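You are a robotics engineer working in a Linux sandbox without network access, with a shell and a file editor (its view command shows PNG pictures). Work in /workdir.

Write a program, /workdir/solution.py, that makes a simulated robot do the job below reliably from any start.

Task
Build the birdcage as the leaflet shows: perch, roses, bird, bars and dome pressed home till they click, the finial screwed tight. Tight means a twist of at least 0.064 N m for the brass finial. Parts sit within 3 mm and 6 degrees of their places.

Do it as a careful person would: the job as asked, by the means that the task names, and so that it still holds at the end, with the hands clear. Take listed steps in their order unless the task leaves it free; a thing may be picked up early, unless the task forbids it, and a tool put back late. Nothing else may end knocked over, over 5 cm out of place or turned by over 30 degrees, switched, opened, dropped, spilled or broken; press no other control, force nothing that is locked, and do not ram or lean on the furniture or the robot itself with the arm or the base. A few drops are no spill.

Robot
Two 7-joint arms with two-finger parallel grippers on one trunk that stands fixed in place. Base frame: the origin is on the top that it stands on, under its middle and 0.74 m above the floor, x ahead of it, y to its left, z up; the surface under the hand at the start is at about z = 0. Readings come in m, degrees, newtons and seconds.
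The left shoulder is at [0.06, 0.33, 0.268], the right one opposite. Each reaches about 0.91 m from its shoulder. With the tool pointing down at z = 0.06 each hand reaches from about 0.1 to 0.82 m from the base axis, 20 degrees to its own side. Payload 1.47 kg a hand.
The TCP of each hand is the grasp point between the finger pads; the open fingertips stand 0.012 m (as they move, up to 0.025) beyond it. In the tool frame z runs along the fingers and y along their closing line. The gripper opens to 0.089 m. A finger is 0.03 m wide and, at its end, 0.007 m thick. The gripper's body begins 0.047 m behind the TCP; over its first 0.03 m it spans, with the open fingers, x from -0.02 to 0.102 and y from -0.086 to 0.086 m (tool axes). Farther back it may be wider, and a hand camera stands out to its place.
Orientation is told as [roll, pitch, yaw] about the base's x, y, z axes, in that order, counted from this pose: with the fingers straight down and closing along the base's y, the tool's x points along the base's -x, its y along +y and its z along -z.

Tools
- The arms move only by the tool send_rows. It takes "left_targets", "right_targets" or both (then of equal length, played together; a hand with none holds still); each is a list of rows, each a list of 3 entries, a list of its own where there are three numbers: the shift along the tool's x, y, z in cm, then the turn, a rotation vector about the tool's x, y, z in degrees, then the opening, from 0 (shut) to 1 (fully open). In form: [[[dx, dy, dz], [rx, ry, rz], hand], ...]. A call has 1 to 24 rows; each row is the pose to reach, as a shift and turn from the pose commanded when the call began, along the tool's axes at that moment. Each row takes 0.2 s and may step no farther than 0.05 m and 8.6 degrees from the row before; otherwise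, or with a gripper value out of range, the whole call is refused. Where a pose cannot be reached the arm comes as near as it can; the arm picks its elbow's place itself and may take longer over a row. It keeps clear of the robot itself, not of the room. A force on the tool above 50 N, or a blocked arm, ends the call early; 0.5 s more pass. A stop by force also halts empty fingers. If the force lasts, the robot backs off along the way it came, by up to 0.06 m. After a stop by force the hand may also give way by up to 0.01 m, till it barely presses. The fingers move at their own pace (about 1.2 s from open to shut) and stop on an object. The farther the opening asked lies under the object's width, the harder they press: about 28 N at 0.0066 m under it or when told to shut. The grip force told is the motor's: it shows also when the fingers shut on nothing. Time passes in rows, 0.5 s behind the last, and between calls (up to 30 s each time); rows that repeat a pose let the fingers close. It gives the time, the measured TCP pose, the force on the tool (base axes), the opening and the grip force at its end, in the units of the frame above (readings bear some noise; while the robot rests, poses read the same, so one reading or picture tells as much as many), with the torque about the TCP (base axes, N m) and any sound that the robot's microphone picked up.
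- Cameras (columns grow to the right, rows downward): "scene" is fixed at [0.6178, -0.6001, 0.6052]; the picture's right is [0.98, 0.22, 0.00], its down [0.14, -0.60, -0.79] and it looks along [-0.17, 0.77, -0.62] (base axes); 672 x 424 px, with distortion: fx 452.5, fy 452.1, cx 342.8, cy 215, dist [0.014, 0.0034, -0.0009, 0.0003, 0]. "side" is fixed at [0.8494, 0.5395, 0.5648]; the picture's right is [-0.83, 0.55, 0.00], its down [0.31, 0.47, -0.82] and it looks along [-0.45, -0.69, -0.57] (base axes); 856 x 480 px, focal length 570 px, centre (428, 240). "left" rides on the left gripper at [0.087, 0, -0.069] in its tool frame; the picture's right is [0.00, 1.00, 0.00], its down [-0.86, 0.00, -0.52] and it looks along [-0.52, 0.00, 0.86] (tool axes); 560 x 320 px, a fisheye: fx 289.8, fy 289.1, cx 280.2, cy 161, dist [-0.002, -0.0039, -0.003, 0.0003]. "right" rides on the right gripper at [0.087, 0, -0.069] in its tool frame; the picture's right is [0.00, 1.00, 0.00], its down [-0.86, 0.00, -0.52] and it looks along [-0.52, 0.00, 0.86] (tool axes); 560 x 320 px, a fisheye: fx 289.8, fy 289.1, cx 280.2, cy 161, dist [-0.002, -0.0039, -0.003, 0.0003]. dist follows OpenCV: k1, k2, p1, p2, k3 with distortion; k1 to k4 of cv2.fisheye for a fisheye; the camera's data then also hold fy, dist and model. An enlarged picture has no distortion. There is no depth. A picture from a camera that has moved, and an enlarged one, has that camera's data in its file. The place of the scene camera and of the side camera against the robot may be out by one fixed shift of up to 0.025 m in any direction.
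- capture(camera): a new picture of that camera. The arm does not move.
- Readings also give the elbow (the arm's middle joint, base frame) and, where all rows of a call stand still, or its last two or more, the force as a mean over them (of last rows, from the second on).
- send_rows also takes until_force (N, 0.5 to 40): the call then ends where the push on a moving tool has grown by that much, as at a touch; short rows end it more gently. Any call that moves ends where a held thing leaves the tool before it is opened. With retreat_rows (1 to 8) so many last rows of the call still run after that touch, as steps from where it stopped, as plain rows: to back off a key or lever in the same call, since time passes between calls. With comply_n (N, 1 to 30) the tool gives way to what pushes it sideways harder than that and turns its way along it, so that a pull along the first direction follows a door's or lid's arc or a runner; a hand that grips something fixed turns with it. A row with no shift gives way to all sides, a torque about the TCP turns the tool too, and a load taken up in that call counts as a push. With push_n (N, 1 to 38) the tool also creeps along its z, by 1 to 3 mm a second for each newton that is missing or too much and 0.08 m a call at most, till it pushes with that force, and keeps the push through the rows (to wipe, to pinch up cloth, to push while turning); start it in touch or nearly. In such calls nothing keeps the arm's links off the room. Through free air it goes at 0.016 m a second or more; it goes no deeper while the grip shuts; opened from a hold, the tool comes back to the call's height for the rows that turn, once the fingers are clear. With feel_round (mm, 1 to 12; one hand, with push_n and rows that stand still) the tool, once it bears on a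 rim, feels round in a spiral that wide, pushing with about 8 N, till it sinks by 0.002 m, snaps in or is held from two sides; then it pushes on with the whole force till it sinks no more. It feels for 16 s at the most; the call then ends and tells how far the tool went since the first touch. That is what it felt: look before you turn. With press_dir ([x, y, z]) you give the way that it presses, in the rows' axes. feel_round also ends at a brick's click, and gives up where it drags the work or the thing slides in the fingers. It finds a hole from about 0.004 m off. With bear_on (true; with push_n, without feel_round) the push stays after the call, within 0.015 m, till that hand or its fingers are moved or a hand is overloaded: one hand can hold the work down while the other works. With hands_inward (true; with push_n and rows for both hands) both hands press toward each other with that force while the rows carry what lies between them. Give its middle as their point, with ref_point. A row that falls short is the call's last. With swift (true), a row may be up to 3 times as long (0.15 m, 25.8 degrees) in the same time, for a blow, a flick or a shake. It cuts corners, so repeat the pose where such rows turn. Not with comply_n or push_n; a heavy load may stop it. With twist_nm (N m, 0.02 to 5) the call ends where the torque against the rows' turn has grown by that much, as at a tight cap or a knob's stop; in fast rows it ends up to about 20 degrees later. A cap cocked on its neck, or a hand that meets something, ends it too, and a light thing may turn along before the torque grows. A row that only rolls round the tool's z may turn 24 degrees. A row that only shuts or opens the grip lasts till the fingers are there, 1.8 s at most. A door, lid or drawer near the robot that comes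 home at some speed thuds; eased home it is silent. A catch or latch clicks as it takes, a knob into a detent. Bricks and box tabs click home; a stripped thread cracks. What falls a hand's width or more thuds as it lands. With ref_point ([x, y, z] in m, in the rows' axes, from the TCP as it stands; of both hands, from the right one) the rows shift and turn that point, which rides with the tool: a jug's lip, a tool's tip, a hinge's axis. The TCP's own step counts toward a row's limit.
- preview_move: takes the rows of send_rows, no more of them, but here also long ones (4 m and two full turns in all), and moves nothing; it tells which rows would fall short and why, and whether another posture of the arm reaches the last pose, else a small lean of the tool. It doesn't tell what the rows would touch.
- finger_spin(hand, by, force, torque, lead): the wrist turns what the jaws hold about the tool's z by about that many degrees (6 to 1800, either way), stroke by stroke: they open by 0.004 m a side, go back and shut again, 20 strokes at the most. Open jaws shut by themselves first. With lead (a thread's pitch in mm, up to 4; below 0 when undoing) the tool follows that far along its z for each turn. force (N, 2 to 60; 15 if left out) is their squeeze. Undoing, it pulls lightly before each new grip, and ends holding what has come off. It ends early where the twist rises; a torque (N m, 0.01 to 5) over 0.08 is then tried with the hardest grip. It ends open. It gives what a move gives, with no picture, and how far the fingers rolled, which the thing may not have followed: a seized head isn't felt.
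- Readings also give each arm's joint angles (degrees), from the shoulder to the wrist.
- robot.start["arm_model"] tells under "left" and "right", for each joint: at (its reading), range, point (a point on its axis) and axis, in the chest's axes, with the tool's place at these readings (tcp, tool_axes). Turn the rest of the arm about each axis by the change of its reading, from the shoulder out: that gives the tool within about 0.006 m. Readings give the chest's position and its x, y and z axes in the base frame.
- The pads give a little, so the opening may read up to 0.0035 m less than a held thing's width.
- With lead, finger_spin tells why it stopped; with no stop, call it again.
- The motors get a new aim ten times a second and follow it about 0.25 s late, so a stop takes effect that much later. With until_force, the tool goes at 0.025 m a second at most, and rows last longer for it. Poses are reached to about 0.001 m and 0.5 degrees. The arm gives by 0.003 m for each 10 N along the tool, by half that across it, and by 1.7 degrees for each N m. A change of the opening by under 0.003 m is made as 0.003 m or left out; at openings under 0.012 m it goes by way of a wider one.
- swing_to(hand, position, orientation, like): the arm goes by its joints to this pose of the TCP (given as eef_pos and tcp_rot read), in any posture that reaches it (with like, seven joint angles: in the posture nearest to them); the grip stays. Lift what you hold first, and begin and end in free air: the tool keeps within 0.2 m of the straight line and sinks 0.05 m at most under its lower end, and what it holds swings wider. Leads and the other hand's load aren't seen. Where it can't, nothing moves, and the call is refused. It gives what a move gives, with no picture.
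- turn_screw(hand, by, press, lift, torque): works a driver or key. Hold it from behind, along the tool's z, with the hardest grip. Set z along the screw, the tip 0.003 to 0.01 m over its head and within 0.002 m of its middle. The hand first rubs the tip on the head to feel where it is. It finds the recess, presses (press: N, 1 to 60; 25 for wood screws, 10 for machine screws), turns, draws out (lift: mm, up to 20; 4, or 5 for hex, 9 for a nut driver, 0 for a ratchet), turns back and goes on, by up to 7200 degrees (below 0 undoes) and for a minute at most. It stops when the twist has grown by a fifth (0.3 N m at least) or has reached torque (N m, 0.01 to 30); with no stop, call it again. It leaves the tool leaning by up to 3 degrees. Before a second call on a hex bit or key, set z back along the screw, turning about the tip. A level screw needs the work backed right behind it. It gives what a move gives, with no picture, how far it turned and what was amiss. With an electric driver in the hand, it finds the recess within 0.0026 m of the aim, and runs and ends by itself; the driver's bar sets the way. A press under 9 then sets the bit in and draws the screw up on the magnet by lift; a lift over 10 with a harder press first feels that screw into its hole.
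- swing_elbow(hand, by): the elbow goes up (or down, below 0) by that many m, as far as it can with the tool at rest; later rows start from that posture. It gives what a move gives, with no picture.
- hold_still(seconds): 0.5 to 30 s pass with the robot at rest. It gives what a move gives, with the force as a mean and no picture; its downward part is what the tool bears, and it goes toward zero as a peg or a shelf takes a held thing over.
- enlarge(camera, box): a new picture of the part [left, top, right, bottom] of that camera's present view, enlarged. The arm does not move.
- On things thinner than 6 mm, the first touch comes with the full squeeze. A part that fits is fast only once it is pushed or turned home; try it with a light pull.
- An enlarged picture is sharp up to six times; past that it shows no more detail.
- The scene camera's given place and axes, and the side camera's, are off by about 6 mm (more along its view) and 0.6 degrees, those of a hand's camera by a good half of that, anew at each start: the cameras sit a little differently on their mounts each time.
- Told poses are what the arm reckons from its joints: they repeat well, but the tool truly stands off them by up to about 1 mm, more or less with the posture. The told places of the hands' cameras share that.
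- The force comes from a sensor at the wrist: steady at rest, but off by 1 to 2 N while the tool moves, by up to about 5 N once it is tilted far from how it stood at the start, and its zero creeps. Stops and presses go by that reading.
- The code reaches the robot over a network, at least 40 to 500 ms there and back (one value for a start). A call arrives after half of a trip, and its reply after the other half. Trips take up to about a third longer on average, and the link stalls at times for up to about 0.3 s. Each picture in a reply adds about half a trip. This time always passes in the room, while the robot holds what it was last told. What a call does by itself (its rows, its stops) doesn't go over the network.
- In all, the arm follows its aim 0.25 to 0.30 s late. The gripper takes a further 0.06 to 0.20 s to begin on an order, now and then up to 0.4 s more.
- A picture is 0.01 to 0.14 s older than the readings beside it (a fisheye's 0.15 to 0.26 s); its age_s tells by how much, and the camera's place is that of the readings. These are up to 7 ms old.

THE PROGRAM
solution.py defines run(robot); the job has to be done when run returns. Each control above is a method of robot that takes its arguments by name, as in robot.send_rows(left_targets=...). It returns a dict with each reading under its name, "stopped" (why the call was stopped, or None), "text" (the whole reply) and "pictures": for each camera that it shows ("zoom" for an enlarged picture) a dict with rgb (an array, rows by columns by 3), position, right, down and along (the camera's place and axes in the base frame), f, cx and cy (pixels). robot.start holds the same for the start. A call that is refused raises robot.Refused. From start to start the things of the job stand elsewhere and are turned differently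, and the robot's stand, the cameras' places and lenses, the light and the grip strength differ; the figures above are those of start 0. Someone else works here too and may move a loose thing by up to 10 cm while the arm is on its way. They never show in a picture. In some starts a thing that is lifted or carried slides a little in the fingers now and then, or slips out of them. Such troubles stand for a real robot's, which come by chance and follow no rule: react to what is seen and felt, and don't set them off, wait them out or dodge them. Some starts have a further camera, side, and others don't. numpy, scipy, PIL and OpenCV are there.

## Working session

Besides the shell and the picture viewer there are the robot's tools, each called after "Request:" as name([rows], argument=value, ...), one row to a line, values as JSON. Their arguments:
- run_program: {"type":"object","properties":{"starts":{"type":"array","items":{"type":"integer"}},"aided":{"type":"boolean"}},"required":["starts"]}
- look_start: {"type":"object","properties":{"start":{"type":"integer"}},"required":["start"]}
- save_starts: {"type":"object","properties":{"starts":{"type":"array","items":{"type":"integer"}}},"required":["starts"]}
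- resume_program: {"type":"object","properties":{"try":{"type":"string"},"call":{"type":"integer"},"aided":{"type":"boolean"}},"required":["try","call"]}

Start 0 reads:
time_s: 0.0
left_eef_pos: [0.3564, 0.1625, 0.3553]
left_tcp_rot: [0.0, 0.0, 0.0]
left_ft_force: [0.0, 0.0, 0.0]
left_ft_torque: [0.0, 0.0, 0.0]
left_grip_width: 0.0888
left_gripper_force: 0.0
left_joint angles: [61.3, -29.5, -23.4, 121.0, -11.3, 86.6, -138.7]
left_elbow: [0.0292, 0.4301, 0.5469]
right_eef_pos: [0.3652, -0.1413, 0.3256]
right_tcp_rot: [0.0, 0.0, 0.0]
right_ft_force: [0.0, 0.0, 0.0]
right_ft_torque: [0.0, 0.0, 0.0]
right_grip_width: 0.0888
right_gripper_force: 0.0
right_joint angles: [61.5, -26.0, -23.6, 123.5, -10.2, 80.7, -138.3]
right_elbow: [0.0382, -0.4151, 0.5531]
chest position: [-0.0001, -0.0001, 0.268]
chest axes: [[1.0, -0.0002, 0.0], [0.0002, 1.0, 0.0], [0.0, 0.0, 1.0]]
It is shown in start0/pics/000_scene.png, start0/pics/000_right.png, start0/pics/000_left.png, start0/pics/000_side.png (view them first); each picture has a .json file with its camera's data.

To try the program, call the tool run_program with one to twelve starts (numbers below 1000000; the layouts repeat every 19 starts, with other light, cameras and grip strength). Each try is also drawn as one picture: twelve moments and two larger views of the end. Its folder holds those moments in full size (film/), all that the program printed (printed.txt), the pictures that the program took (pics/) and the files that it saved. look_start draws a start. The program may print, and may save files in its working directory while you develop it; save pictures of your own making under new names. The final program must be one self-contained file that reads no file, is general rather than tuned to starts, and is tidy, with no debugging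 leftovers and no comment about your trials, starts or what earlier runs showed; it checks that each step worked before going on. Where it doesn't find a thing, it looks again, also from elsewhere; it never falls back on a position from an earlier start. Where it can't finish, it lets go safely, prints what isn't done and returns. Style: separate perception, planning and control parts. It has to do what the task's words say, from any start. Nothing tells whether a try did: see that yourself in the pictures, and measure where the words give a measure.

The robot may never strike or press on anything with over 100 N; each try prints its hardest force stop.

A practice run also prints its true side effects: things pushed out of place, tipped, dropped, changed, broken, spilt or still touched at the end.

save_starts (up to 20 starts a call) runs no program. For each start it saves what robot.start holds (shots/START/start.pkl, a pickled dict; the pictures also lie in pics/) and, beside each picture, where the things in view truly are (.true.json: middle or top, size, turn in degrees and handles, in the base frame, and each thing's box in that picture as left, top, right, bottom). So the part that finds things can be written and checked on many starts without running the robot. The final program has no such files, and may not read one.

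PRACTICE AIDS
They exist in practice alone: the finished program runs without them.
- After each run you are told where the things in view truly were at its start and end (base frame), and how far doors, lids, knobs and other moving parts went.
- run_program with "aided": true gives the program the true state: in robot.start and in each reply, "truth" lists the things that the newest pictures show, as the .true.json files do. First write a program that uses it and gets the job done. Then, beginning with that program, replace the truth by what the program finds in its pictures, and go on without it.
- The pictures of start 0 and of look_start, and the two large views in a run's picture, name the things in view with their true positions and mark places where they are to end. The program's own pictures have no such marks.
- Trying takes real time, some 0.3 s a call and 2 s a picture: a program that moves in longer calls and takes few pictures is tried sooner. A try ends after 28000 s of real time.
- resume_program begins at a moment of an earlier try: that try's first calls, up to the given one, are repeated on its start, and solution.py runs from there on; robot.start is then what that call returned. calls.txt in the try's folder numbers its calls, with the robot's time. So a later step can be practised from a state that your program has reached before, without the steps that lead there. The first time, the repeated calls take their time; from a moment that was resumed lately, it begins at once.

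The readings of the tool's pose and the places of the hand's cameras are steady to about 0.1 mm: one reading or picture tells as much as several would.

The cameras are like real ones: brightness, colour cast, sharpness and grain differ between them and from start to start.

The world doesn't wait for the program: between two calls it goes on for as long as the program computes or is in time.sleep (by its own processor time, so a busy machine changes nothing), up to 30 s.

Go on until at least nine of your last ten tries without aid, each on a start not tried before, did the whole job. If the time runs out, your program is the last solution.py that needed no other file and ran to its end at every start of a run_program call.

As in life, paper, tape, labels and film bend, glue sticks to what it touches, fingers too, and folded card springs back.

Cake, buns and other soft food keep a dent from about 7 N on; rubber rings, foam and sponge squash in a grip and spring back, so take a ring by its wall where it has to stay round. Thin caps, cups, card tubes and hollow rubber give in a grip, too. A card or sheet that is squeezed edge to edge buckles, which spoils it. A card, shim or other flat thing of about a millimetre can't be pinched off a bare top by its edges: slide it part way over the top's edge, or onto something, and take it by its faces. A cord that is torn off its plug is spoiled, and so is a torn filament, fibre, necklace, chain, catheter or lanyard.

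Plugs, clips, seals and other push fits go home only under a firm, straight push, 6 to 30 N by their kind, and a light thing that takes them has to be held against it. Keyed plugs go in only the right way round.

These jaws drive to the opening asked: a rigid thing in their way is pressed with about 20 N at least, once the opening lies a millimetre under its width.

```bash
cd /workdir; ls -laR . | head -50; cat start0/pics/*.json; nproc; free -g; python3 -c "import cv2, scipy, numpy; print(cv2.__version__, scipy.__version__, numpy.__version__)"; python3 --version
```

```text
.:
total 16
drwxr-xr-x  4 agent agent 4096 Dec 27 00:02 .
drwxr-xr-x 22 root  root  4096 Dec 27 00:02 ..
drwxr-xr-x  2 agent agent 4096 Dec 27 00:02 pics
drwxr-xr-x  3 agent agent 4096 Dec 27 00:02 start0

./pics:
total 8
drwxr-xr-x 2 agent agent 4096 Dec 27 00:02 .
drwxr-xr-x 4 agent agent 4096 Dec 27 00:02 ..

./start0:
total 12
drwxr-xr-x 3 agent agent 4096 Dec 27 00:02 .
drwxr-xr-x 4 agent agent 4096 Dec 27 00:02 ..
drwxr-xr-x 2 agent agent 4096 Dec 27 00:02 pics

./start0/pics:
total 1448
drwxr-xr-x 2 agent agent   4096 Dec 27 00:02 .
drwxr-xr-x 3 agent agent   4096 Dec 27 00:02 ..
-rw-r--r-- 1 agent agent    268 Jan  1  1970 000_left.json
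-rw-r--r-- 1 agent agent 245793 Jan  1  1970 000_left.png
-rw-r--r-- 1 agent agent    273 Jan  1  1970 000_right.json
-rw-r--r-- 1 agent agent 271234 Jan  1  1970 000_right.png
-rw-r--r-- 1 agent agent    274 Jan  1  1970 000_scene.json
-rw-r--r-- 1 agent agent 407776 Jan  1  1970 000_scene.png
-rw-r--r-- 1 agent agent    196 Jan  1  1970 000_side.json
-rw-r--r-- 1 agent agent 522326 Jan  1  1970 000_side.png
{"position": [0.2693, 0.1621, 0.4243], "right": [0.0002, 1.0, -0.0006], "down": [0.856, 0.0001, 0.517], "along": [0.517, -0.0006, -0.856], "f": 289.8, "cx": 280.2, "cy": 161.0, "fy": 289.1, "dist": [-0.002, -0.0039, -0.003, 0.0003], "model": "fisheye", "age_s": 0.196}{"position": [0.2783, -0.1416, 0.3939], "right": [0.0005, 1.0, -0.0011], "down": [0.8564, 0.0001, 0.5164], "along": [0.5164, -0.0011, -0.8564], "f": 289.8, "cx": 280.2, "cy": 161.0, "fy": 289.1, "dist": [-0.002, -0.0039, -0.003, 0.0003], "model": "fisheye", "age_s": 0.197}{"position": [0.6178, -0.6001, 0.6052], "right": [0.9752, 0.2212, 0.0], "down": [0.1368, -0.6029, -0.786], "along": [-0.1739, 0.7665, -0.6182], "f": 452.5, "cx": 342.8, "cy": 215.0, "fy": 452.1, "dist": [0.014, 0.0034, -0.0009, 0.0003, 0], "model": "radial", "age_s": 0.023}{"position": [0.8494, 0.5395, 0.5648], "right": [-0.834, 0.5518, 0.0], "down": [0.3143, 0.475, -0.8219], "along": [-0.4535, -0.6855, -0.5696], "f": 569.7, "cx": 428.0, "cy": 240.0, "age_s": 0.035}2
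               total        used        free      shared  buff/cache   available
Mem:               3           0           3           0           0           3
Swap:              0           0           0
4.12.0 1.16.1 2.3.5
Python 3.13.15
```

View /workdir/start0/pics/000_scene.png

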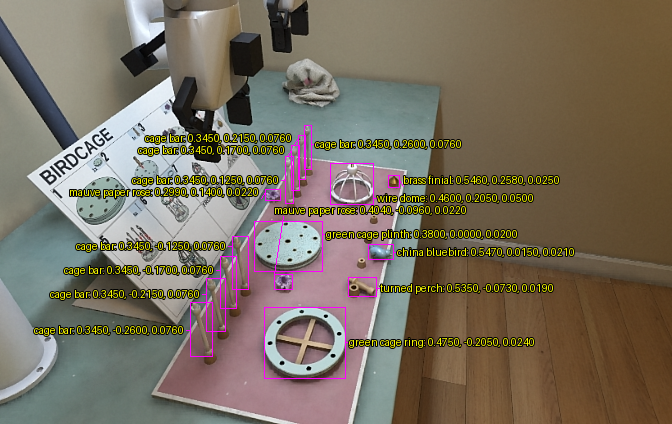

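View /workdir/start0/pics/000_side.png

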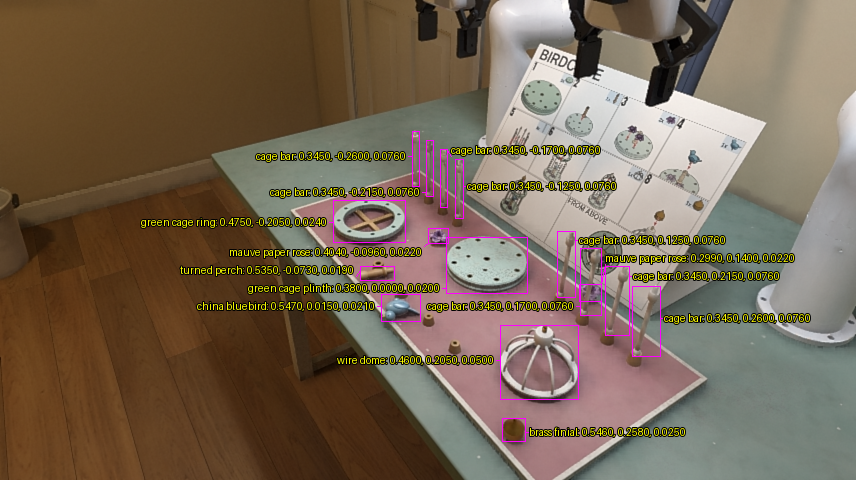

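View /workdir/start0/pics/000_left.png

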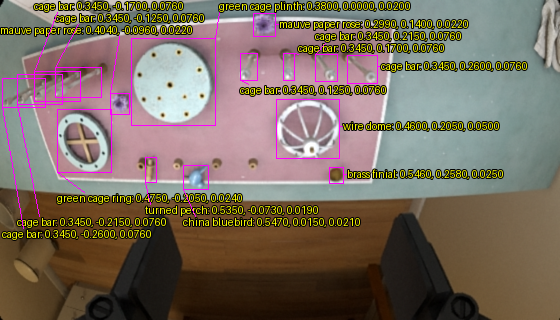

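View /workdir/start0/pics/000_right.png

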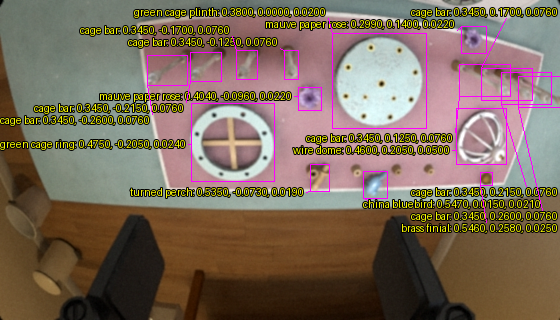

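Request:
save_starts(starts=[0,1,2,3,4,5,6,7,8,9,10,11,12,13,14,15,16,17,18])

```text
shots/0: start.pkl, pics/000_scene.true.json, pics/000_right.true.json, pics/000_left.true.json, pics/000_side.true.json
shots/1: start.pkl, pics/000_scene.true.json, pics/000_right.true.json, pics/000_left.true.json, pics/000_side.true.json
shots/2: start.pkl, pics/000_scene.true.json, pics/000_right.true.json, pics/000_left.true.json, pics/000_side.true.json
shots/3: start.pkl, pics/000_scene.true.json, pics/000_right.true.json, pics/000_left.true.json, pics/000_side.true.json
shots/4: start.pkl, pics/000_scene.true.json, pics/000_right.true.json, pics/000_left.true.json, pics/000_side.true.json
shots/5: start.pkl, pics/000_scene.true.json, pics/000_right.true.json, pics/000_left.true.json, pics/000_side.true.json
shots/6: start.pkl, pics/000_scene.true.json, pics/000_right.true.json, pics/000_left.true.json, pics/000_side.true.json
shots/7: start.pkl, pics/000_scene.true.json, pics/000_right.true.json, pics/000_left.true.json, pics/000_side.true.json
shots/8: start.pkl, pics/000_scene.true.json, pics/000_right.true.json, pics/000_left.true.json, pics/000_side.true.json
shots/9: start.pkl, pics/000_scene.true.json, pics/000_right.true.json, pics/000_left.true.json, pics/000_side.true.json
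shots/10: start.pkl, pics/000_scene.true.json, pics/000_right.true.json, pics/000_left.true.json, pics/000_side.true.json
shots/11: start.pkl, pics/000_scene.true.json, pics/000_right.true.json, pics/000_left.true.json, pics/000_side.true.json
shots/12: start.pkl, pics/000_scene.true.json, pics/000_right.true.json, pics/000_left.true.json, pics/000_side.true.json
shots/13: start.pkl, pics/000_scene.true.json, pics/000_right.true.json, pics/000_left.true.json, pics/000_side.true.json
shots/14: start.pkl, pics/000_scene.true.json, pics/000_right.true.json, pics/000_left.true.json, pics/000_side.true.json
shots/15: start.pkl, pics/000_scene.true.json, pics/000_right.true.json, pics/000_left.true.json, pics/000_side.true.json
shots/16: start.pkl, pics/000_scene.true.json, pics/000_right.true.json, pics/000_left.true.json, pics/000_side.true.json
shots/17: start.pkl, pics/000_scene.true.json, pics/000_right.true.json, pics/000_left.true.json, pics/000_side.true.json
shots/18: start.pkl, pics/000_scene.true.json, pics/000_right.true.json, pics/000_left.true.json, pics/000_side.true.json
```

```bash
cd /workdir; ls -la shots/0 shots/0/pics; cat shots/0/pics/000_scene.true.json; python3 -c "
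import pickle
d=pickle.load(open('shots/0/start.pkl','rb'))
for k,v in d.items():
    if k=='pictures':
        for c,p in v.items(): print(c,{a:(b.shape if hasattr(b,'shape') and a=='rgb' else b) for a,b in p.items()})
    else: print(k,repr(v))
"
```

```text
shots/0:
total 3108
drwxr-xr-x  3 agent agent    4096 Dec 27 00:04 .
drwxr-xr-x 21 agent agent    4096 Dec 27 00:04 ..
drwxr-xr-x  2 agent agent    4096 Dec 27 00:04 pics
-rw-r--r--  1 agent agent 3167969 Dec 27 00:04 start.pkl

shots/0/pics:
total 1408
drwxr-xr-x 2 agent agent   4096 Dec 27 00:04 .
drwxr-xr-x 3 agent agent   4096 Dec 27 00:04 ..
-rw-r--r-- 1 agent agent    268 Jan  1  1970 000_left.json
-rw-r--r-- 1 agent agent 223565 Jan  1  1970 000_left.png
-rw-r--r-- 1 agent agent   2744 Jan  1  1970 000_left.true.json
-rw-r--r-- 1 agent agent    273 Jan  1  1970 000_right.json
-rw-r--r-- 1 agent agent 251117 Jan  1  1970 000_right.png
-rw-r--r-- 1 agent agent   2754 Jan  1  1970 000_right.true.json
-rw-r--r-- 1 agent agent    274 Jan  1  1970 000_scene.json
-rw-r--r-- 1 agent agent 397577 Jan  1  1970 000_scene.png
-rw-r--r-- 1 agent agent   2771 Jan  1  1970 000_scene.true.json
-rw-r--r-- 1 agent agent    196 Jan  1  1970 000_side.json
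-rw-r--r-- 1 agent agent 518899 Jan  1  1970 000_side.png
-rw-r--r-- 1 agent agent   2771 Jan  1  1970 000_side.true.json
{"time_s": 0.0, "things": [{"name": "green cage ring", "centre": [0.475, -0.205, 0.024], "size": [0.122, 0.122, 0.009], "yaw": 90.0, "tilt": 0, "foot_top_z": [0.019, 0.028], "box": [264, 307, 345, 378]}, {"name": "turned perch", "centre": [0.535, -0.073, 0.019], "size": [0.018, 0.018, 0.051], "yaw": 60.0, "tilt": 94, "foot_top_z": [0.006, 0.033], "box": [348, 277, 376, 296]}, {"name": "china bluebird", "centre": [0.547, 0.015, 0.021], "size": [0.055, 0.022, 0.04], "yaw": 158.0, "tilt": 110, "foot_top_z": [0.002, 0.041], "box": [368, 244, 393, 259]}, {"name": "mauve paper rose", "centre": [0.404, -0.096, 0.022], "size": [0.032, 0.032, 0.022], "yaw": -78.0, "tilt": 0, "foot_top_z": [0.011, 0.034], "box": [274, 274, 292, 289]}, {"name": "mauve paper rose", "centre": [0.299, 0.14, 0.022], "size": [0.032, 0.032, 0.022], "yaw": 21.0, "tilt": 0, "foot_top_z": [0.011, 0.034], "box": [265, 189, 280, 200]}, {"name": "cage bar", "centre": [0.345, -0.125, 0.076], "size": [0.012, 0.012, 0.12], "yaw": 90.0, "tilt": 0, "foot_top_z": [0.016, 0.136], "box": [232, 236, 248, 289]}, {"name": "cage bar", "centre": [0.345, -0.17, 0.076], "size": [0.012, 0.012, 0.12], "yaw": 90.0, "tilt": 0, "foot_top_z": [0.016, 0.136], "box": [220, 256, 236, 308]}, {"name": "cage bar", "centre": [0.345, -0.215, 0.076], "size": [0.012, 0.012, 0.12], "yaw": 90.0, "tilt": 0, "foot_top_z": [0.016, 0.136], "box": [206, 278, 225, 331]}, {"name": "cage bar", "centre": [0.345, -0.26, 0.076], "size": [0.012, 0.012, 0.12], "yaw": 90.0, "tilt": 0, "foot_top_z": [0.016, 0.136], "box": [190, 302, 212, 356]}, {"name": "cage bar", "centre": [0.345, 0.125, 0.076], "size": [0.012, 0.012, 0.12], "yaw": 90.0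, "tilt": 0, "foot_top_z": [0.016, 0.136], "box": [285, 156, 293, 203]}, {"name": "cage bar", "centre": [0.345, 0.17, 0.076], "size": [0.012, 0.012, 0.12], "yaw": 90.0, "tilt": 0, "foot_top_z": [0.016, 0.136], "box": [291, 145, 299, 190]}, {"name": "cage bar", "centre": [0.345, 0.215, 0.076], "size": [0.012, 0.012, 0.12], "yaw": 90.0, "tilt": 0, "foot_top_z": [0.016, 0.136], "box": [298, 135, 305, 179]}, {"name": "cage bar", "centre": [0.345, 0.26, 0.076], "size": [0.012, 0.012, 0.12], "yaw": 90.0, "tilt": 0, "foot_top_z": [0.016, 0.136], "box": [304, 125, 311, 169]}, {"name": "wire dome", "centre": [0.46, 0.205, 0.05], "size": [0.096, 0.096, 0.078], "yaw": 90.0, "tilt": 0, "foot_top_z": [0.011, 0.089], "box": [330, 163, 373, 204]}, {"name": "brass finial", "centre": [0.546, 0.258, 0.025], "size": [0.024, 0.024, 0.027], "yaw": 126.0, "tilt": 0, "foot_top_z": [0.011, 0.038], "box": [388, 175, 399, 187]}, {"name": "green cage plinth", "centre": [0.38, 0.0, 0.02], "size": [0.126, 0.126, 0.017], "yaw": 90.0, "tilt": 0, "foot_top_z": [0.011, 0.028], "box": [254, 221, 322, 271]}]}stopped None
text 'time_s: 0.0\nleft_eef_pos: [0.3564, 0.1625, 0.3553]\nleft_tcp_rot: [0.0, 0.0, 0.0]\nleft_ft_force: [0.0, 0.0, 0.0]\nleft_ft_torque: [0.0, 0.0, 0.0]\nleft_grip_width: 0.0888\nleft_gripper_force: 0.0\nleft_joint angles: [61.3, -29.5, -23.4, 121.0, -11.3, 86.6, -138.7]\nleft_elbow: [0.0292, 0.4301, 0.5469]\nright_eef_pos: [0.3652, -0.1413, 0.3256]\nright_tcp_rot: [0.0, 0.0, 0.0]\nright_ft_force: [0.0, 0.0, 0.0]\nright_ft_torque: [0.0, 0.0, 0.0]\nright_grip_width: 0.0888\nright_gripper_force: 0.0\nright_joint angles: [61.5, -26.0, -23.6, 123.5, -10.2, 80.7, -138.3]\nright_elbow: [0.0382, -0.4151, 0.5531]\nchest position: [-0.0001, -0.0001, 0.268]\nchest axes: [[1.0, -0.0002, 0.0], [0.0002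, 1.0, 0.0], [0.0, 0.0, 1.0]]'
time_s 0.0
left_eef_pos [0.3564, 0.1625, 0.3553]
left_tcp_rot [0.0, 0.0, 0.0]
left_ft_force [0.0, 0.0, 0.0]
left_ft_torque [0.0, 0.0, 0.0]
left_grip_width 0.0888
left_gripper_force 0.0
left_joint angles [61.3, -29.5, -23.4, 121.0, -11.3, 86.6, -138.7]
left_elbow [0.0292, 0.4301, 0.5469]
right_eef_pos [0.3652, -0.1413, 0.3256]
right_tcp_rot [0.0, 0.0, 0.0]
right_ft_force [0.0, 0.0, 0.0]
right_ft_torque [0.0, 0.0, 0.0]
right_grip_width 0.0888
right_gripper_force 0.0
right_joint angles [61.5, -26.0, -23.6, 123.5, -10.2, 80.7, -138.3]
right_elbow [0.0382, -0.4151, 0.5531]
chest position [-0.0001, -0.0001, 0.268]
chest axes [[1.0, -0.0002, 0.0], [0.0002, 1.0, 0.0], [0.0, 0.0, 1.0]]
scene {'position': array([ 0.6178, -0.6001,  0.6052]), 'right': array([0.9752, 0.2212, 0.    ]), 'down': array([ 0.1368, -0.6029, -0.786 ]), 'along': array([-0.1739,  0.7665, -0.6182]), 'f': 452.5, 'cx': 342.8, 'cy': 215.0, 'fy': 452.1, 'dist': array([ 0.014 ,  0.0034, -0.0009,  0.0003,  0.    ]), 'model': 'radial', 'age_s': 0.023, 'rgb': (424, 672, 3)}
right {'position': array([ 0.2783, -0.1416,  0.3939]), 'right': array([ 5.0e-04,  1.0e+00, -1.1e-03]), 'down': array([8.564e-01, 1.000e-04, 5.164e-01]), 'along': array([ 0.5164, -0.0011, -0.8564]), 'f': 289.8, 'cx': 280.2, 'cy': 161.0, 'fy': 289.1, 'dist': array([-0.002 , -0.0039, -0.003 ,  0.0003]), 'model': 'fisheye', 'age_s': 0.197, 'rgb': (320, 560, 3)}
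left {'position': array([0.2693, 0.1621, 0.4243]), 'right': array([ 2.e-04,  1.e+00, -6.e-04]), 'down': array([8.56e-01, 1.00e-04, 5.17e-01]), 'along': array([ 5.17e-01, -6.00e-04, -8.56e-01]), 'f': 289.8, 'cx': 280.2, 'cy': 161.0, 'fy': 289.1, 'dist': array([-0.002 , -0.0039, -0.003 ,  0.0003]), 'model': 'fisheye', 'age_s': 0.196, 'rgb': (320, 560, 3)}
side {'position': array([0.8494, 0.5395, 0.5648]), 'right': array([-0.834 ,  0.5518,  0.    ]), 'down': array([ 0.3143,  0.475 , -0.8219]), 'along': array([-0.4535, -0.6855, -0.5696]), 'f': 569.7, 'cx': 428.0, 'cy': 240.0, 'age_s': 0.035, 'rgb': (480, 856, 3)}
arm_model {'left': {'at': [61.28, -29.53, -23.42, 120.96, -11.32, 86.59, -138.68], 'range': [[-175.0, 175.0], [-116.0, 118.0], [-175.0, 175.0], [-3.0, 181.0], [-175.0, 175.0], [-95.0, 178.0], [-175.0, 175.0]], 'point': [[0.06, 0.33, 0.0], [0.06, 0.33, 0.0], [-0.0094, 0.4567, 0.255], [0.029, 0.4299, 0.2787], [0.2993, 0.2126, 0.3341], [0.2993, 0.2126, 0.3341], [0.3563, 0.1625, 0.2371]], 'axis': [[0.0, 0.0, -1.0], [0.877, 0.4805, 0.0], [0.2369, -0.4323, -0.8701], [0.6386, 0.7442, -0.1959], [-0.7497, 0.659, 0.0597], [0.6602, 0.7511, 0.0001], [0.0001, -0.0002, 1.0]], 'slides': [False, False, False, False, False, False, False], 'tcp': [0.3563, 0.1625, 0.0873], 'tool_axes': [[-1.0, 0.0, 0.0001], [0.0, 1.0, 0.0002], [-0.0001, 0.0002, -1.0]]}, 'right': {'at': [61.5, -25.97, -23.61, 123.48, -10.22, 80.75, -138.28], 'range': [[-175.0, 175.0], [-116.0, 118.0], [-175.0, 175.0], [-3.0, 181.0], [-175.0, 175.0], [-95.0, 178.0], [-175.0, 175.0]], 'point': [[0.06, -0.33, 0.0], [0.06, -0.33, 0.0], [-0.0012, -0.4427, 0.2635], [0.0379, -0.4148, 0.2845], [0.3086, -0.192, 0.3046], [0.3086, -0.192, 0.3046], [0.3653, -0.1414, 0.2075]], 'axis': [[0.0, 0.0, 1.0], [-0.8788, 0.4772, 0.0], [-0.209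, -0.3848, 0.899], [-0.6334, 0.7537, 0.1754], [0.7367, 0.6567, -0.1612], [-0.6653, 0.7465, 0.0002], [-0.0005, -0.0002, -1.0]], 'slides': [False, False, False, False, False, False, False], 'tcp': [0.3652, -0.1414, 0.0577], 'tool_axes': [[-1.0, 0.0002, 0.0005], [0.0002, 1.0, -0.0002], [-0.0005, -0.0002, -1.0]]}}
```

```bash
cd /workdir; cat > dump.py <<'E'
import json,glob,pickle,sys
for s in map(int,sys.argv[1:]):
    d=pickle.load(open(f'shots/{s}/start.pkl','rb'))
    print('=====',s,list(d['pictures']),d['left_eef_pos'],d['right_eef_pos'],d['left_tcp_rot'],d['chest position'],d['pictures']['scene']['position'],d['pictures'].get('side',{}).get('position'))
    th={}
    for f in glob.glob(f'shots/{s}/pics/*.true.json'):
        for t in json.load(open(f))['things']:
            th[(t['name'],tuple(t['centre']))]=t
    bars=[]
    for k,t in sorted(th.items()):
        if t['name']=='cage bar': bars.append(t['centre'][:2]); continue
        print('  ',t['name'],t['centre'],t['size'],t['yaw'],t['tilt'],t['foot_top_z'], {a:b for a,b in t.items() if a not in('name','centre','size','yaw','tilt','foot_top_z','box')} or '')
    print('   bars',bars)
E
python3 dump.py $(seq 0 18)
```

```text
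===== 0 ['scene', 'right', 'left', 'side'] [0.3564, 0.1625, 0.3553] [0.3652, -0.1413, 0.3256] [0.0, 0.0, 0.0] [-0.0001, -0.0001, 0.268] [ 0.6178 -0.6001  0.6052] [0.8494 0.5395 0.5648]
   brass finial [0.546, 0.258, 0.025] [0.024, 0.024, 0.027] 126.0 0 [0.011, 0.038] 
   china bluebird [0.547, 0.015, 0.021] [0.055, 0.022, 0.04] 158.0 110 [0.002, 0.041] 
   green cage plinth [0.38, 0.0, 0.02] [0.126, 0.126, 0.017] 90.0 0 [0.011, 0.028] 
   green cage ring [0.475, -0.205, 0.024] [0.122, 0.122, 0.009] 90.0 0 [0.019, 0.028] 
   mauve paper rose [0.299, 0.14, 0.022] [0.032, 0.032, 0.022] 21.0 0 [0.011, 0.034] 
   mauve paper rose [0.404, -0.096, 0.022] [0.032, 0.032, 0.022] -78.0 0 [0.011, 0.034] 
   turned perch [0.535, -0.073, 0.019] [0.018, 0.018, 0.051] 60.0 94 [0.006, 0.033] 
   wire dome [0.46, 0.205, 0.05] [0.096, 0.096, 0.078] 90.0 0 [0.011, 0.089] 
   bars [[0.345, -0.26], [0.345, -0.215], [0.345, -0.17], [0.345, -0.125], [0.345, 0.125], [0.345, 0.17], [0.345, 0.215], [0.345, 0.26]]
===== 1 ['scene', 'right', 'left', 'side'] [0.3736, 0.1167, 0.3156] [0.4343, -0.1578, 0.2763] [-0.1, 0.0, -0.1] [-0.0, 0.0003, 0.2681] [0.6778 0.6787 0.6032] [ 1.1149 -1.0879  1.0033]
   brass finial [0.446, 0.342, 0.014] [0.024, 0.024, 0.027] 35.0 0 [0.0, 0.027] 
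   china bluebird [0.61, -0.075, 0.01] [0.055, 0.022, 0.04] 97.0 70 [-0.011, 0.032] 
   green cage plinth [0.38, 0.0, 0.02] [0.126, 0.126, 0.017] 90.0 0 [0.011, 0.028] 
   green cage ring [0.475, -0.205, 0.024] [0.122, 0.122, 0.009] 90.0 0 [0.019, 0.028] 
   mauve paper rose [0.478, -0.004, 0.022] [0.032, 0.032, 0.022] -131.0 0 [0.011, 0.034] 
   mauve paper rose [0.539, 0.012, 0.022] [0.032, 0.032, 0.022] -63.0 0 [0.011, 0.034] 
   turned perch [0.444, -0.12, 0.019] [0.018, 0.018, 0.051] -160.0 94 [0.006, 0.033] 
   wire dome [0.445, 0.162, 0.05] [0.096, 0.096, 0.078] 3.0 0 [0.011, 0.089] 
   bars [[0.345, -0.26], [0.345, -0.215], [0.345, -0.17], [0.345, -0.125], [0.345, 0.125], [0.345, 0.17], [0.345, 0.215], [0.345, 0.26]]
===== 2 ['scene', 'right', 'left', 'side'] [0.3899, 0.2497, 0.3368] [0.4476, -0.118, 0.2645] [0.0, 0.0, 0.0] [0.0001, 0.0001, 0.2679] [0.9411 0.5124 0.7008] [ 0.979  -0.8285  0.7853]
   brass finial [0.464, 0.351, 0.014] [0.024, 0.024, 0.027] -95.0 0 [0.0, 0.027] 
   china bluebird [0.553, -0.008, 0.021] [0.055, 0.022, 0.04] -157.0 110 [0.002, 0.041] 
   green cage plinth [0.38, 0.0, 0.02] [0.126, 0.126, 0.017] 90.0 0 [0.011, 0.028] 
   green cage ring [0.475, -0.205, 0.024] [0.122, 0.122, 0.009] 90.0 0 [0.019, 0.028] 
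   mauve paper rose [0.525, 0.116, 0.026] [0.032, 0.032, 0.022] 90.0 0 [0.015, 0.037] 
   mauve paper rose [0.563, 0.181, 0.022] [0.032, 0.032, 0.022] -148.0 0 [0.011, 0.034] 
   turned perch [0.531, -0.114, 0.019] [0.018, 0.018, 0.051] 160.0 93 [0.007, 0.031] 
   wire dome [0.46, 0.205, 0.05] [0.096, 0.096, 0.078] 90.0 0 [0.011, 0.089] 
   bars [[0.345, -0.26], [0.345, -0.215], [0.345, -0.17], [0.345, -0.125], [0.345, 0.125], [0.345, 0.17], [0.345, 0.215], [0.345, 0.26]]
===== 3 ['scene', 'right', 'left', 'side'] [0.4342, 0.1603, 0.281] [0.4277, -0.1772, 0.2695] [0.0, -0.1, -0.1] [-0.0001, 0.0003, 0.2681] [ 0.8881 -0.3806  0.7564] [0.7922 0.5445 0.7564]
   brass finial [0.513, 0.354, 0.014] [0.024, 0.024, 0.027] -92.0 0 [0.0, 0.027] 
   china bluebird [0.293, 0.053, 0.021] [0.055, 0.022, 0.04] 93.0 110 [0.002, 0.041] 
   green cage plinth [0.38, 0.0, 0.02] [0.126, 0.126, 0.017] 90.0 0 [0.011, 0.028] 
   green cage ring [0.475, -0.205, 0.024] [0.122, 0.122, 0.009] 90.0 0 [0.019, 0.028] 
   mauve paper rose [0.298, 0.171, 0.022] [0.032, 0.032, 0.022] -153.0 0 [0.011, 0.034] 
   mauve paper rose [0.549, 0.083, 0.022] [0.032, 0.032, 0.022] 100.0 0 [0.011, 0.034] 
   turned perch [0.475, -0.08, 0.019] [0.018, 0.018, 0.051] -11.0 93 [0.009, 0.03] 
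   wire dome [0.46, 0.205, 0.05] [0.096, 0.096, 0.078] 90.0 0 [0.011, 0.089] 
   bars [[0.345, -0.26], [0.345, -0.215], [0.345, -0.17], [0.345, -0.125], [0.345, 0.125], [0.345, 0.17], [0.345, 0.215], [0.345, 0.26]]
===== 4 ['scene', 'right', 'left', 'side'] [0.4085, 0.2177, 0.2782] [0.4427, -0.1346, 0.2909] [0.0, 0.0, 0.0] [-0.0001, -0.0, 0.268] [0.9345 0.4956 0.7365] [ 0.7713 -0.4302  0.8228]
   brass finial [0.349, 0.317, 0.025] [0.024, 0.024, 0.027] -28.0 0 [0.011, 0.038] 
   china bluebird [0.525, -0.012, 0.035] [0.055, 0.022, 0.04] 90.0 0 [0.015, 0.056] 
   green cage plinth [0.38, 0.0, 0.02] [0.126, 0.126, 0.017] 90.0 0 [0.011, 0.028] 
   green cage ring [0.475, -0.205, 0.024] [0.122, 0.122, 0.009] 90.0 0 [0.019, 0.028] 
   mauve paper rose [0.471, -0.099, 0.022] [0.032, 0.032, 0.022] -128.0 0 [0.011, 0.034] 
   mauve paper rose [0.558, 0.087, 0.022] [0.032, 0.032, 0.022] 66.0 0 [0.011, 0.034] 
   turned perch [0.482, -0.034, 0.019] [0.018, 0.018, 0.051] 96.0 93 [0.009, 0.03] 
   wire dome [0.46, 0.205, 0.05] [0.096, 0.096, 0.078] 90.0 0 [0.011, 0.089] 
   bars [[0.345, -0.26], [0.345, -0.215], [0.345, -0.17], [0.345, -0.125], [0.345, 0.125], [0.345, 0.17], [0.345, 0.215], [0.345, 0.26]]
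===== 5 ['scene', 'right', 'left', 'side'] [0.4349, 0.1591, 0.2531] [0.4117, -0.2109, 0.266] [0.1, 0.2, 0.4] [-0.0002, 0.0001, 0.268] [ 0.976  -0.8415  0.8428] [1.0693 0.6602 1.0748]
   brass finial [0.329, 0.364, 0.009] [0.024, 0.024, 0.027] 110.0 125 [-0.011, 0.028] 
   china bluebird [0.486, -0.117, 0.021] [0.055, 0.022, 0.04] -8.0 110 [0.002, 0.041] 
   green cage plinth [0.38, 0.0, 0.02] [0.126, 0.126, 0.017] 90.0 0 [0.011, 0.028] 
   green cage ring [0.475, -0.205, 0.024] [0.122, 0.122, 0.009] 90.0 0 [0.019, 0.028] 
   mauve paper rose [0.388, 0.107, 0.022] [0.032, 0.032, 0.022] 164.0 0 [0.011, 0.034] 
   mauve paper rose [0.554, 0.05, 0.022] [0.032, 0.032, 0.022] -31.0 0 [0.011, 0.034] 
   turned perch [0.432, -0.106, 0.019] [0.018, 0.018, 0.051] -121.0 93 [0.009, 0.03] 
   wire dome [0.486, 0.176, 0.05] [0.096, 0.096, 0.078] 162.0 0 [0.011, 0.089] 
   bars [[0.345, -0.26], [0.345, -0.215], [0.345, -0.17], [0.345, -0.125], [0.345, 0.125], [0.345, 0.17], [0.345, 0.215], [0.345, 0.26]]
===== 6 ['scene', 'right', 'left', 'side'] [0.4102, 0.2156, 0.3094] [0.4162, -0.2022, 0.2543] [0.0, 0.0, 0.0] [0.0, 0.0, 0.2679] [0.826  0.4496 0.7716] [ 0.9098 -0.613   1.0311]
   brass finial [0.48, 0.314, 0.025] [0.024, 0.024, 0.027] -163.0 0 [0.011, 0.038] 
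   china bluebird [0.546, -0.008, 0.021] [0.055, 0.022, 0.04] -59.0 110 [0.002, 0.041] 
   green cage plinth [0.38, 0.0, 0.02] [0.126, 0.126, 0.017] 90.0 0 [0.011, 0.028] 
   green cage ring [0.475, -0.205, 0.024] [0.122, 0.122, 0.009] 90.0 0 [0.019, 0.028] 
   mauve paper rose [0.305, 0.179, 0.022] [0.032, 0.032, 0.022] 136.0 0 [0.011, 0.034] 
   mauve paper rose [0.525, 0.054, 0.026] [0.032, 0.032, 0.022] 90.0 0 [0.015, 0.037] 
   turned perch [0.357, 0.088, 0.019] [0.018, 0.018, 0.051] -169.0 93 [0.007, 0.031] 
   wire dome [0.491, 0.185, 0.05] [0.096, 0.096, 0.078] 90.0 0 [0.011, 0.089] 
   bars [[0.345, -0.26], [0.345, -0.215], [0.345, -0.17], [0.345, -0.125], [0.345, 0.125], [0.345, 0.17], [0.345, 0.215], [0.345, 0.26]]
===== 7 ['scene', 'right', 'left', 'side'] [0.3609, 0.154, 0.3407] [0.44, -0.1444, 0.2907] [-0.1, 0.0, 0.2] [0.0002, 0.0, 0.268] [ 0.8254 -0.4985  0.6441] [0.6457 0.6336 0.6127]
   brass finial [0.484, 0.291, 0.025] [0.024, 0.024, 0.027] 4.0 0 [0.011, 0.038] 
   china bluebird [0.481, -0.071, 0.021] [0.055, 0.022, 0.04] 96.0 110 [0.002, 0.041] 
   green cage plinth [0.38, 0.0, 0.02] [0.126, 0.126, 0.017] 90.0 0 [0.011, 0.028] 
   green cage ring [0.475, -0.205, 0.024] [0.122, 0.122, 0.009] 90.0 0 [0.019, 0.028] 
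   mauve paper rose [0.486, 0.005, 0.022] [0.032, 0.032, 0.022] 115.0 0 [0.011, 0.034] 
   mauve paper rose [0.525, 0.116, 0.026] [0.032, 0.032, 0.022] 90.0 0 [0.015, 0.037] 
   turned perch [0.531, -0.039, 0.019] [0.018, 0.018, 0.051] 139.0 93 [0.009, 0.03] 
   wire dome [0.46, 0.205, 0.05] [0.096, 0.096, 0.078] 90.0 0 [0.011, 0.089] 
   bars [[0.345, -0.26], [0.345, -0.215], [0.345, -0.17], [0.345, -0.125], [0.345, 0.125], [0.345, 0.17], [0.345, 0.215], [0.345, 0.26]]
===== 8 ['scene', 'right', 'left', 'side'] [0.4217, 0.1903, 0.3013] [0.3588, -0.1569, 0.3342] [0.0, 0.0, 0.0] [-0.0001, -0.0002, 0.268] [ 0.7595 -0.501   0.6791] [0.8291 0.4186 0.7887]
   brass finial [0.444, 0.345, 0.014] [0.024, 0.024, 0.027] -6.0 0 [0.0, 0.027] 
   china bluebird [0.547, 0.062, 0.021] [0.055, 0.022, 0.04] 69.0 110 [0.002, 0.041] 
   green cage plinth [0.38, 0.0, 0.02] [0.126, 0.126, 0.017] 90.0 0 [0.011, 0.028] 
   green cage ring [0.475, -0.205, 0.024] [0.122, 0.122, 0.009] 90.0 0 [0.019, 0.028] 
   mauve paper rose [0.296, 0.186, 0.022] [0.032, 0.032, 0.022] 6.0 0 [0.011, 0.034] 
   mauve paper rose [0.482, -0.077, 0.022] [0.032, 0.032, 0.022] -178.0 0 [0.011, 0.034] 
   turned perch [0.485, -0.027, 0.019] [0.018, 0.018, 0.051] 33.0 93 [0.009, 0.03] 
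   wire dome [0.51, 0.193, 0.05] [0.096, 0.096, 0.078] 90.0 0 [0.011, 0.089] 
   bars [[0.345, -0.26], [0.345, -0.215], [0.345, -0.17], [0.345, -0.125], [0.345, 0.125], [0.345, 0.17], [0.345, 0.215], [0.345, 0.26]]
===== 9 ['scene', 'right', 'left', 'side'] [0.3773, 0.1057, 0.3191] [0.4287, -0.1744, 0.2718] [0.0, 0.0, 0.0] [-0.0, 0.0, 0.2679] [0.9117 0.5951 0.6382] [ 0.8582 -0.5812  0.6362]
   brass finial [0.263, 0.301, 0.014] [0.024, 0.024, 0.027] -122.0 0 [0.0, 0.027] 
   china bluebird [0.487, 0.0, 0.021] [0.055, 0.022, 0.04] 56.0 110 [0.002, 0.041] 
   green cage plinth [0.38, 0.0, 0.02] [0.126, 0.126, 0.017] 90.0 0 [0.011, 0.028] 
   green cage ring [0.475, -0.205, 0.024] [0.122, 0.122, 0.009] 90.0 0 [0.019, 0.028] 
   mauve paper rose [0.3, 0.211, 0.022] [0.032, 0.032, 0.022] -140.0 0 [0.011, 0.034] 
   mauve paper rose [0.49, -0.105, 0.022] [0.032, 0.032, 0.022] 33.0 0 [0.011, 0.034] 
   turned perch [0.557, -0.09, 0.019] [0.018, 0.018, 0.051] -147.0 93 [0.009, 0.03] 
   wire dome [0.495, 0.207, 0.05] [0.096, 0.096, 0.078] -157.0 0 [0.011, 0.089] 
   bars [[0.345, -0.26], [0.345, -0.215], [0.345, -0.17], [0.345, -0.125], [0.345, 0.125], [0.345, 0.17], [0.345, 0.215], [0.345, 0.26]]
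===== 10 ['scene', 'right', 'left', 'side'] [0.4136, 0.2074, 0.2943] [0.3814, -0.0892, 0.3446] [0.0, -0.1, 0.0] [-0.0, -0.0001, 0.2678] [ 0.9655 -0.4915  0.5837] [0.8793 0.6781 0.5834]
   brass finial [0.544, 0.379, 0.014] [0.024, 0.024, 0.027] -155.0 0 [0.0, 0.027] 
   china bluebird [0.48, -0.068, 0.021] [0.055, 0.022, 0.04] 78.0 110 [0.002, 0.041] 
   green cage plinth [0.38, 0.0, 0.02] [0.126, 0.126, 0.017] 90.0 0 [0.011, 0.028] 
   green cage ring [0.475, -0.205, 0.024] [0.122, 0.122, 0.009] 90.0 0 [0.019, 0.028] 
   mauve paper rose [0.541, 0.213, 0.022] [0.032, 0.032, 0.022] -83.0 0 [0.011, 0.034] 
   mauve paper rose [0.55, 0.114, 0.022] [0.032, 0.032, 0.022] 125.0 0 [0.011, 0.034] 
   turned perch [0.553, 0.018, 0.019] [0.018, 0.018, 0.051] 179.0 93 [0.007, 0.031] 
   wire dome [0.46, 0.205, 0.05] [0.096, 0.096, 0.078] 90.0 0 [0.011, 0.089] 
   bars [[0.345, -0.26], [0.345, -0.215], [0.345, -0.17], [0.345, -0.125], [0.345, 0.125], [0.345, 0.17], [0.345, 0.215], [0.345, 0.26]]
===== 11 ['scene', 'right', 'left', 'side'] [0.4376, 0.1498, 0.2906] [0.4335, -0.3304, 0.2906] [0.0, 0.0, 0.0] [-0.0, -0.0, 0.2679] [ 0.8473 -0.3381  0.8231] [1.0829 0.5504 0.9772]
   brass finial [0.547, 0.259, 0.025] [0.024, 0.024, 0.027] 11.0 0 [0.011, 0.038] 
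   china bluebird [0.541, 0.19, 0.021] [0.055, 0.022, 0.04] 91.0 110 [0.002, 0.041] 
   green cage plinth [0.38, 0.0, 0.02] [0.126, 0.126, 0.017] 90.0 0 [0.011, 0.028] 
   green cage ring [0.475, -0.205, 0.024] [0.122, 0.122, 0.009] 90.0 0 [0.019, 0.028] 
   mauve paper rose [0.385, 0.098, 0.022] [0.032, 0.032, 0.022] -106.0 0 [0.011, 0.034] 
   mauve paper rose [0.553, 0.056, 0.022] [0.032, 0.032, 0.022] -163.0 0 [0.011, 0.034] 
   turned perch [0.264, -0.098, 0.008] [0.018, 0.018, 0.051] -8.0 93 [-0.004, 0.02] 
   wire dome [0.46, 0.205, 0.05] [0.096, 0.096, 0.078] 90.0 0 [0.011, 0.089] 
   bars [[0.345, -0.26], [0.345, -0.215], [0.345, -0.17], [0.345, -0.125], [0.345, 0.125], [0.345, 0.17], [0.345, 0.215], [0.345, 0.26]]
===== 12 ['scene', 'right', 'left', 'side'] [0.4381, 0.1488, 0.2617] [0.4277, -0.1758, 0.2687] [0.0, 0.0, -0.1] [-0.0, -0.0, 0.268] [ 0.8396 -0.9603  0.7743] [0.796  0.5003 0.8033]
   brass finial [0.311, 0.275, 0.025] [0.024, 0.024, 0.027] -111.0 0 [0.011, 0.038] 
   china bluebird [0.463, -0.101, 0.021] [0.055, 0.022, 0.04] -5.0 110 [0.002, 0.041] 
   green cage plinth [0.38, 0.0, 0.02] [0.126, 0.126, 0.017] 90.0 0 [0.011, 0.028] 
   green cage ring [0.475, -0.205, 0.024] [0.122, 0.122, 0.009] 90.0 0 [0.019, 0.028] 
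   mauve paper rose [0.56, 0.148, 0.022] [0.032, 0.032, 0.022] 54.0 0 [0.011, 0.034] 
   mauve paper rose [0.564, -0.019, 0.022] [0.032, 0.032, 0.022] -160.0 0 [0.011, 0.034] 
   turned perch [0.483, 0.007, 0.019] [0.018, 0.018, 0.051] -128.0 93 [0.009, 0.03] 
   wire dome [0.46, 0.205, 0.05] [0.096, 0.096, 0.078] 90.0 0 [0.011, 0.089] 
   bars [[0.345, -0.26], [0.345, -0.215], [0.345, -0.17], [0.345, -0.125], [0.345, 0.125], [0.345, 0.17], [0.345, 0.215], [0.345, 0.26]]
===== 13 ['scene', 'right', 'left', 'side'] [0.4437, 0.1333, 0.2892] [0.4332, -0.1621, 0.2729] [0.0, 0.0, 0.0] [-0.0001, 0.0001, 0.2681] [1.0184 0.5501 1.0949] [ 1.1899 -0.6804  1.4158]
   brass finial [0.266, 0.291, 0.014] [0.024, 0.024, 0.027] -179.0 0 [0.0, 0.027] 
   china bluebird [0.547, -0.03, 0.021] [0.055, 0.022, 0.04] -13.0 110 [0.002, 0.041] 
   green cage plinth [0.38, 0.0, 0.02] [0.126, 0.126, 0.017] 90.0 0 [0.011, 0.028] 
   green cage ring [0.475, -0.205, 0.024] [0.122, 0.122, 0.009] 90.0 0 [0.019, 0.028] 
   mauve paper rose [0.299, 0.181, 0.022] [0.032, 0.032, 0.022] -161.0 0 [0.011, 0.034] 
   mauve paper rose [0.472, -0.107, 0.022] [0.032, 0.032, 0.022] -126.0 0 [0.011, 0.034] 
   turned perch [0.409, -0.091, 0.019] [0.018, 0.018, 0.051] 162.0 93 [0.009, 0.03] 
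   wire dome [0.43, 0.203, 0.05] [0.096, 0.096, 0.078] -62.0 0 [0.011, 0.089] 
   bars [[0.345, -0.26], [0.345, -0.215], [0.345, -0.17], [0.345, -0.125], [0.345, 0.125], [0.345, 0.17], [0.345, 0.215], [0.345, 0.26]]
===== 14 ['scene', 'right', 'left', 'side'] [0.341, 0.1933, 0.3452] [0.6653, -0.3299, 0.2166] [0.1, 0.0, 0.0] [-0.0001, -0.0001, 0.2681] [0.6246 0.6189 0.7063] [-0.0544  0.0817  0.7374]
   birdcage leaflet [0.166, 0.039, 0.133] [0.42, 0.193, 0.265] 91.0 0 [0.0, 0.265] 
   brass finial [0.421, 0.312, 0.025] [0.024, 0.024, 0.027] 34.0 0 [0.011, 0.038] 
   china bluebird [0.532, -0.05, 0.022] [0.055, 0.022, 0.04] 122.0 104 [0.005, 0.039] 
   green cage ring [0.475, -0.205, 0.024] [0.122, 0.122, 0.009] 90.0 0 [0.019, 0.028] 
   mauve paper rose [0.562, 0.131, 0.022] [0.032, 0.032, 0.022] 153.0 0 [0.011, 0.034] 
   mauve paper rose [0.565, 0.195, 0.022] [0.032, 0.032, 0.022] 89.0 0 [0.011, 0.034] 
   turned perch [0.314, -0.105, 0.019] [0.018, 0.018, 0.051] 82.0 94 [0.006, 0.033] 
   wire dome [0.46, 0.205, 0.05] [0.096, 0.096, 0.078] 90.0 0 [0.011, 0.089] 
   bars [[0.345, -0.26], [0.345, -0.215], [0.345, -0.17], [0.345, -0.125], [0.345, 0.125], [0.345, 0.17], [0.345, 0.215], [0.345, 0.26]]
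===== 15 ['scene', 'right', 'left', 'side'] [0.3661, 0.1382, 0.3434] [0.3697, -0.1298, 0.3593] [0.1, 0.0, -0.1] [-0.0, 0.0001, 0.268] [0.9788 0.6969 1.0363] [ 0.9687 -0.6821  1.0369]
   birdcage leaflet [0.175, -0.01, 0.133] [0.42, 0.193, 0.265] 89.0 0 [0.0, 0.265] 
   brass finial [0.267, 0.273, 0.014] [0.024, 0.024, 0.027] 170.0 0 [0.0, 0.027] 
   china bluebird [0.554, 0.179, 0.021] [0.055, 0.022, 0.04] 135.0 112 [0.002, 0.04] 
   green cage ring [0.475, -0.205, 0.024] [0.122, 0.122, 0.009] 90.0 0 [0.019, 0.028] 
   mauve paper rose [0.525, 0.054, 0.026] [0.032, 0.032, 0.022] 90.0 0 [0.015, 0.037] 
   mauve paper rose [0.558, -0.097, 0.022] [0.032, 0.032, 0.022] 169.0 0 [0.011, 0.034] 
   turned perch [0.459, -0.091, 0.019] [0.018, 0.018, 0.051] 167.0 93 [0.009, 0.03] 
   wire dome [0.46, 0.205, 0.05] [0.096, 0.096, 0.078] 90.0 0 [0.011, 0.089] 
   bars [[0.345, -0.26], [0.345, -0.215], [0.345, -0.17], [0.345, -0.125], [0.345, 0.125], [0.345, 0.17], [0.345, 0.215], [0.345, 0.26]]
===== 16 ['scene', 'right', 'left', 'side'] [0.4591, 0.4809, 0.2972] [0.5473, -0.0095, 0.2662] [0.1, -0.1, 0.0] [0.0002, 0.0002, 0.2679] [0.8702 0.8018 0.6832] [ 0.8416 -0.816   0.8784]
   brass finial [0.462, 0.476, 0.014] [0.024, 0.024, 0.027] -26.0 0 [0.0, 0.027] 
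   china bluebird [0.524, 0.044, 0.021] [0.055, 0.022, 0.04] 152.0 110 [0.002, 0.041] 
   green cage ring [0.475, -0.105, 0.024] [0.122, 0.122, 0.009] 90.0 0 [0.019, 0.028] 
   mauve paper rose [0.387, 0.198, 0.022] [0.032, 0.032, 0.022] -104.0 0 [0.011, 0.034] 
   mauve paper rose [0.559, 0.295, 0.022] [0.032, 0.032, 0.022] -168.0 0 [0.011, 0.034] 
   pink project board [0.43, 0.1, 0.014] [0.66, 0.28, 0.027] 90.0 0 [0.0, 0.027] 
   turned perch [0.494, -0.006, 0.019] [0.018, 0.018, 0.051] -92.0 93 [0.009, 0.03] 
   wire dome [0.46, 0.305, 0.05] [0.096, 0.096, 0.078] 90.0 0 [0.011, 0.089] 
   bars [[0.345, -0.16], [0.345, -0.115], [0.345, -0.07], [0.345, -0.025], [0.345, 0.225], [0.345, 0.27], [0.345, 0.315], [0.345, 0.36]]
===== 17 ['scene', 'right', 'left', 'side'] [0.4028, 0.2265, 0.3114] [0.3751, -0.1122, 0.3309] [0.1, -0.1, 0.0] [0.0, -0.0001, 0.2682] [ 0.8    -0.637   0.6185] [1.0325 0.5271 0.5853]
   birdcage leaflet [0.178, -0.027, 0.133] [0.42, 0.193, 0.265] 90.0 0 [0.0, 0.265] 
   brass finial [0.295, 0.275, 0.025] [0.024, 0.024, 0.027] 79.0 0 [0.011, 0.038] 
   china bluebird [0.537, -0.046, 0.021] [0.055, 0.022, 0.04] -174.0 110 [0.002, 0.041] 
   green cage ring [0.475, -0.205, 0.024] [0.122, 0.122, 0.009] 90.0 0 [0.019, 0.028] 
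   mauve paper rose [0.525, 0.054, 0.026] [0.032, 0.032, 0.022] 90.0 0 [0.015, 0.037] 
   mauve paper rose [0.55, 0.136, 0.022] [0.032, 0.032, 0.022] 56.0 0 [0.011, 0.034] 
   turned perch [0.513, 0.001, 0.019] [0.018, 0.018, 0.051] 148.0 93 [0.007, 0.031] 
   wire dome [0.453, 0.151, 0.05] [0.096, 0.096, 0.078] 162.0 0 [0.011, 0.089] 
   bars [[0.345, -0.26], [0.345, -0.215], [0.345, -0.17], [0.345, -0.125], [0.345, 0.125], [0.345, 0.17], [0.345, 0.215], [0.345, 0.26]]
===== 18 ['scene', 'right', 'left', 'side'] [0.373, 0.1176, 0.2954] [0.3652, -0.1419, 0.324] [0.0, 0.1, 0.0] [-0.0001, 0.0, 0.268] [ 0.8874 -0.4071  0.7445] [0.7732 0.4906 0.7441]
   brass finial [0.532, 0.259, 0.025] [0.024, 0.024, 0.027] -168.0 0 [0.011, 0.038] 
   china bluebird [0.484, -0.092, 0.021] [0.055, 0.022, 0.04] 80.0 110 [0.002, 0.041] 
   green cage plinth [0.38, 0.0, 0.02] [0.126, 0.126, 0.017] 90.0 0 [0.011, 0.028] 
   green cage ring [0.475, -0.205, 0.024] [0.122, 0.122, 0.009] 90.0 0 [0.019, 0.028] 
   mauve paper rose [0.555, -0.017, 0.022] [0.032, 0.032, 0.022] -115.0 0 [0.011, 0.034] 
   mauve paper rose [0.56, 0.142, 0.022] [0.032, 0.032, 0.022] -123.0 0 [0.011, 0.034] 
   turned perch [0.525, -0.085, 0.041] [0.018, 0.018, 0.051] 90.0 0 [0.015, 0.066] 
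   wire dome [0.424, 0.169, 0.05] [0.096, 0.096, 0.078] -88.0 0 [0.011, 0.089] 
   bars [[0.345, -0.26], [0.345, -0.215], [0.345, -0.17], [0.345, -0.125], [0.345, 0.125], [0.345, 0.17], [0.345, 0.215], [0.345, 0.26]]
```

```bash
cd /workdir; mkdir -p v; python3 -c "
import cv2,numpy as np
for cam,(w,h) in (('side',(642,360)),('scene',(571,360))):
  ims=[cv2.resize(cv2.imread(f'shots/{s}/pics/000_{cam}.png'),(w,h),interpolation=cv2.INTER_AREA) for s in range(1,10)]
  cv2.imwrite(f'v/{cam}_grid.png',np.vstack([np.hstack(ims[i*3:i*3+3]) for i in range(3)]))
"
```

```text
(no output)
```

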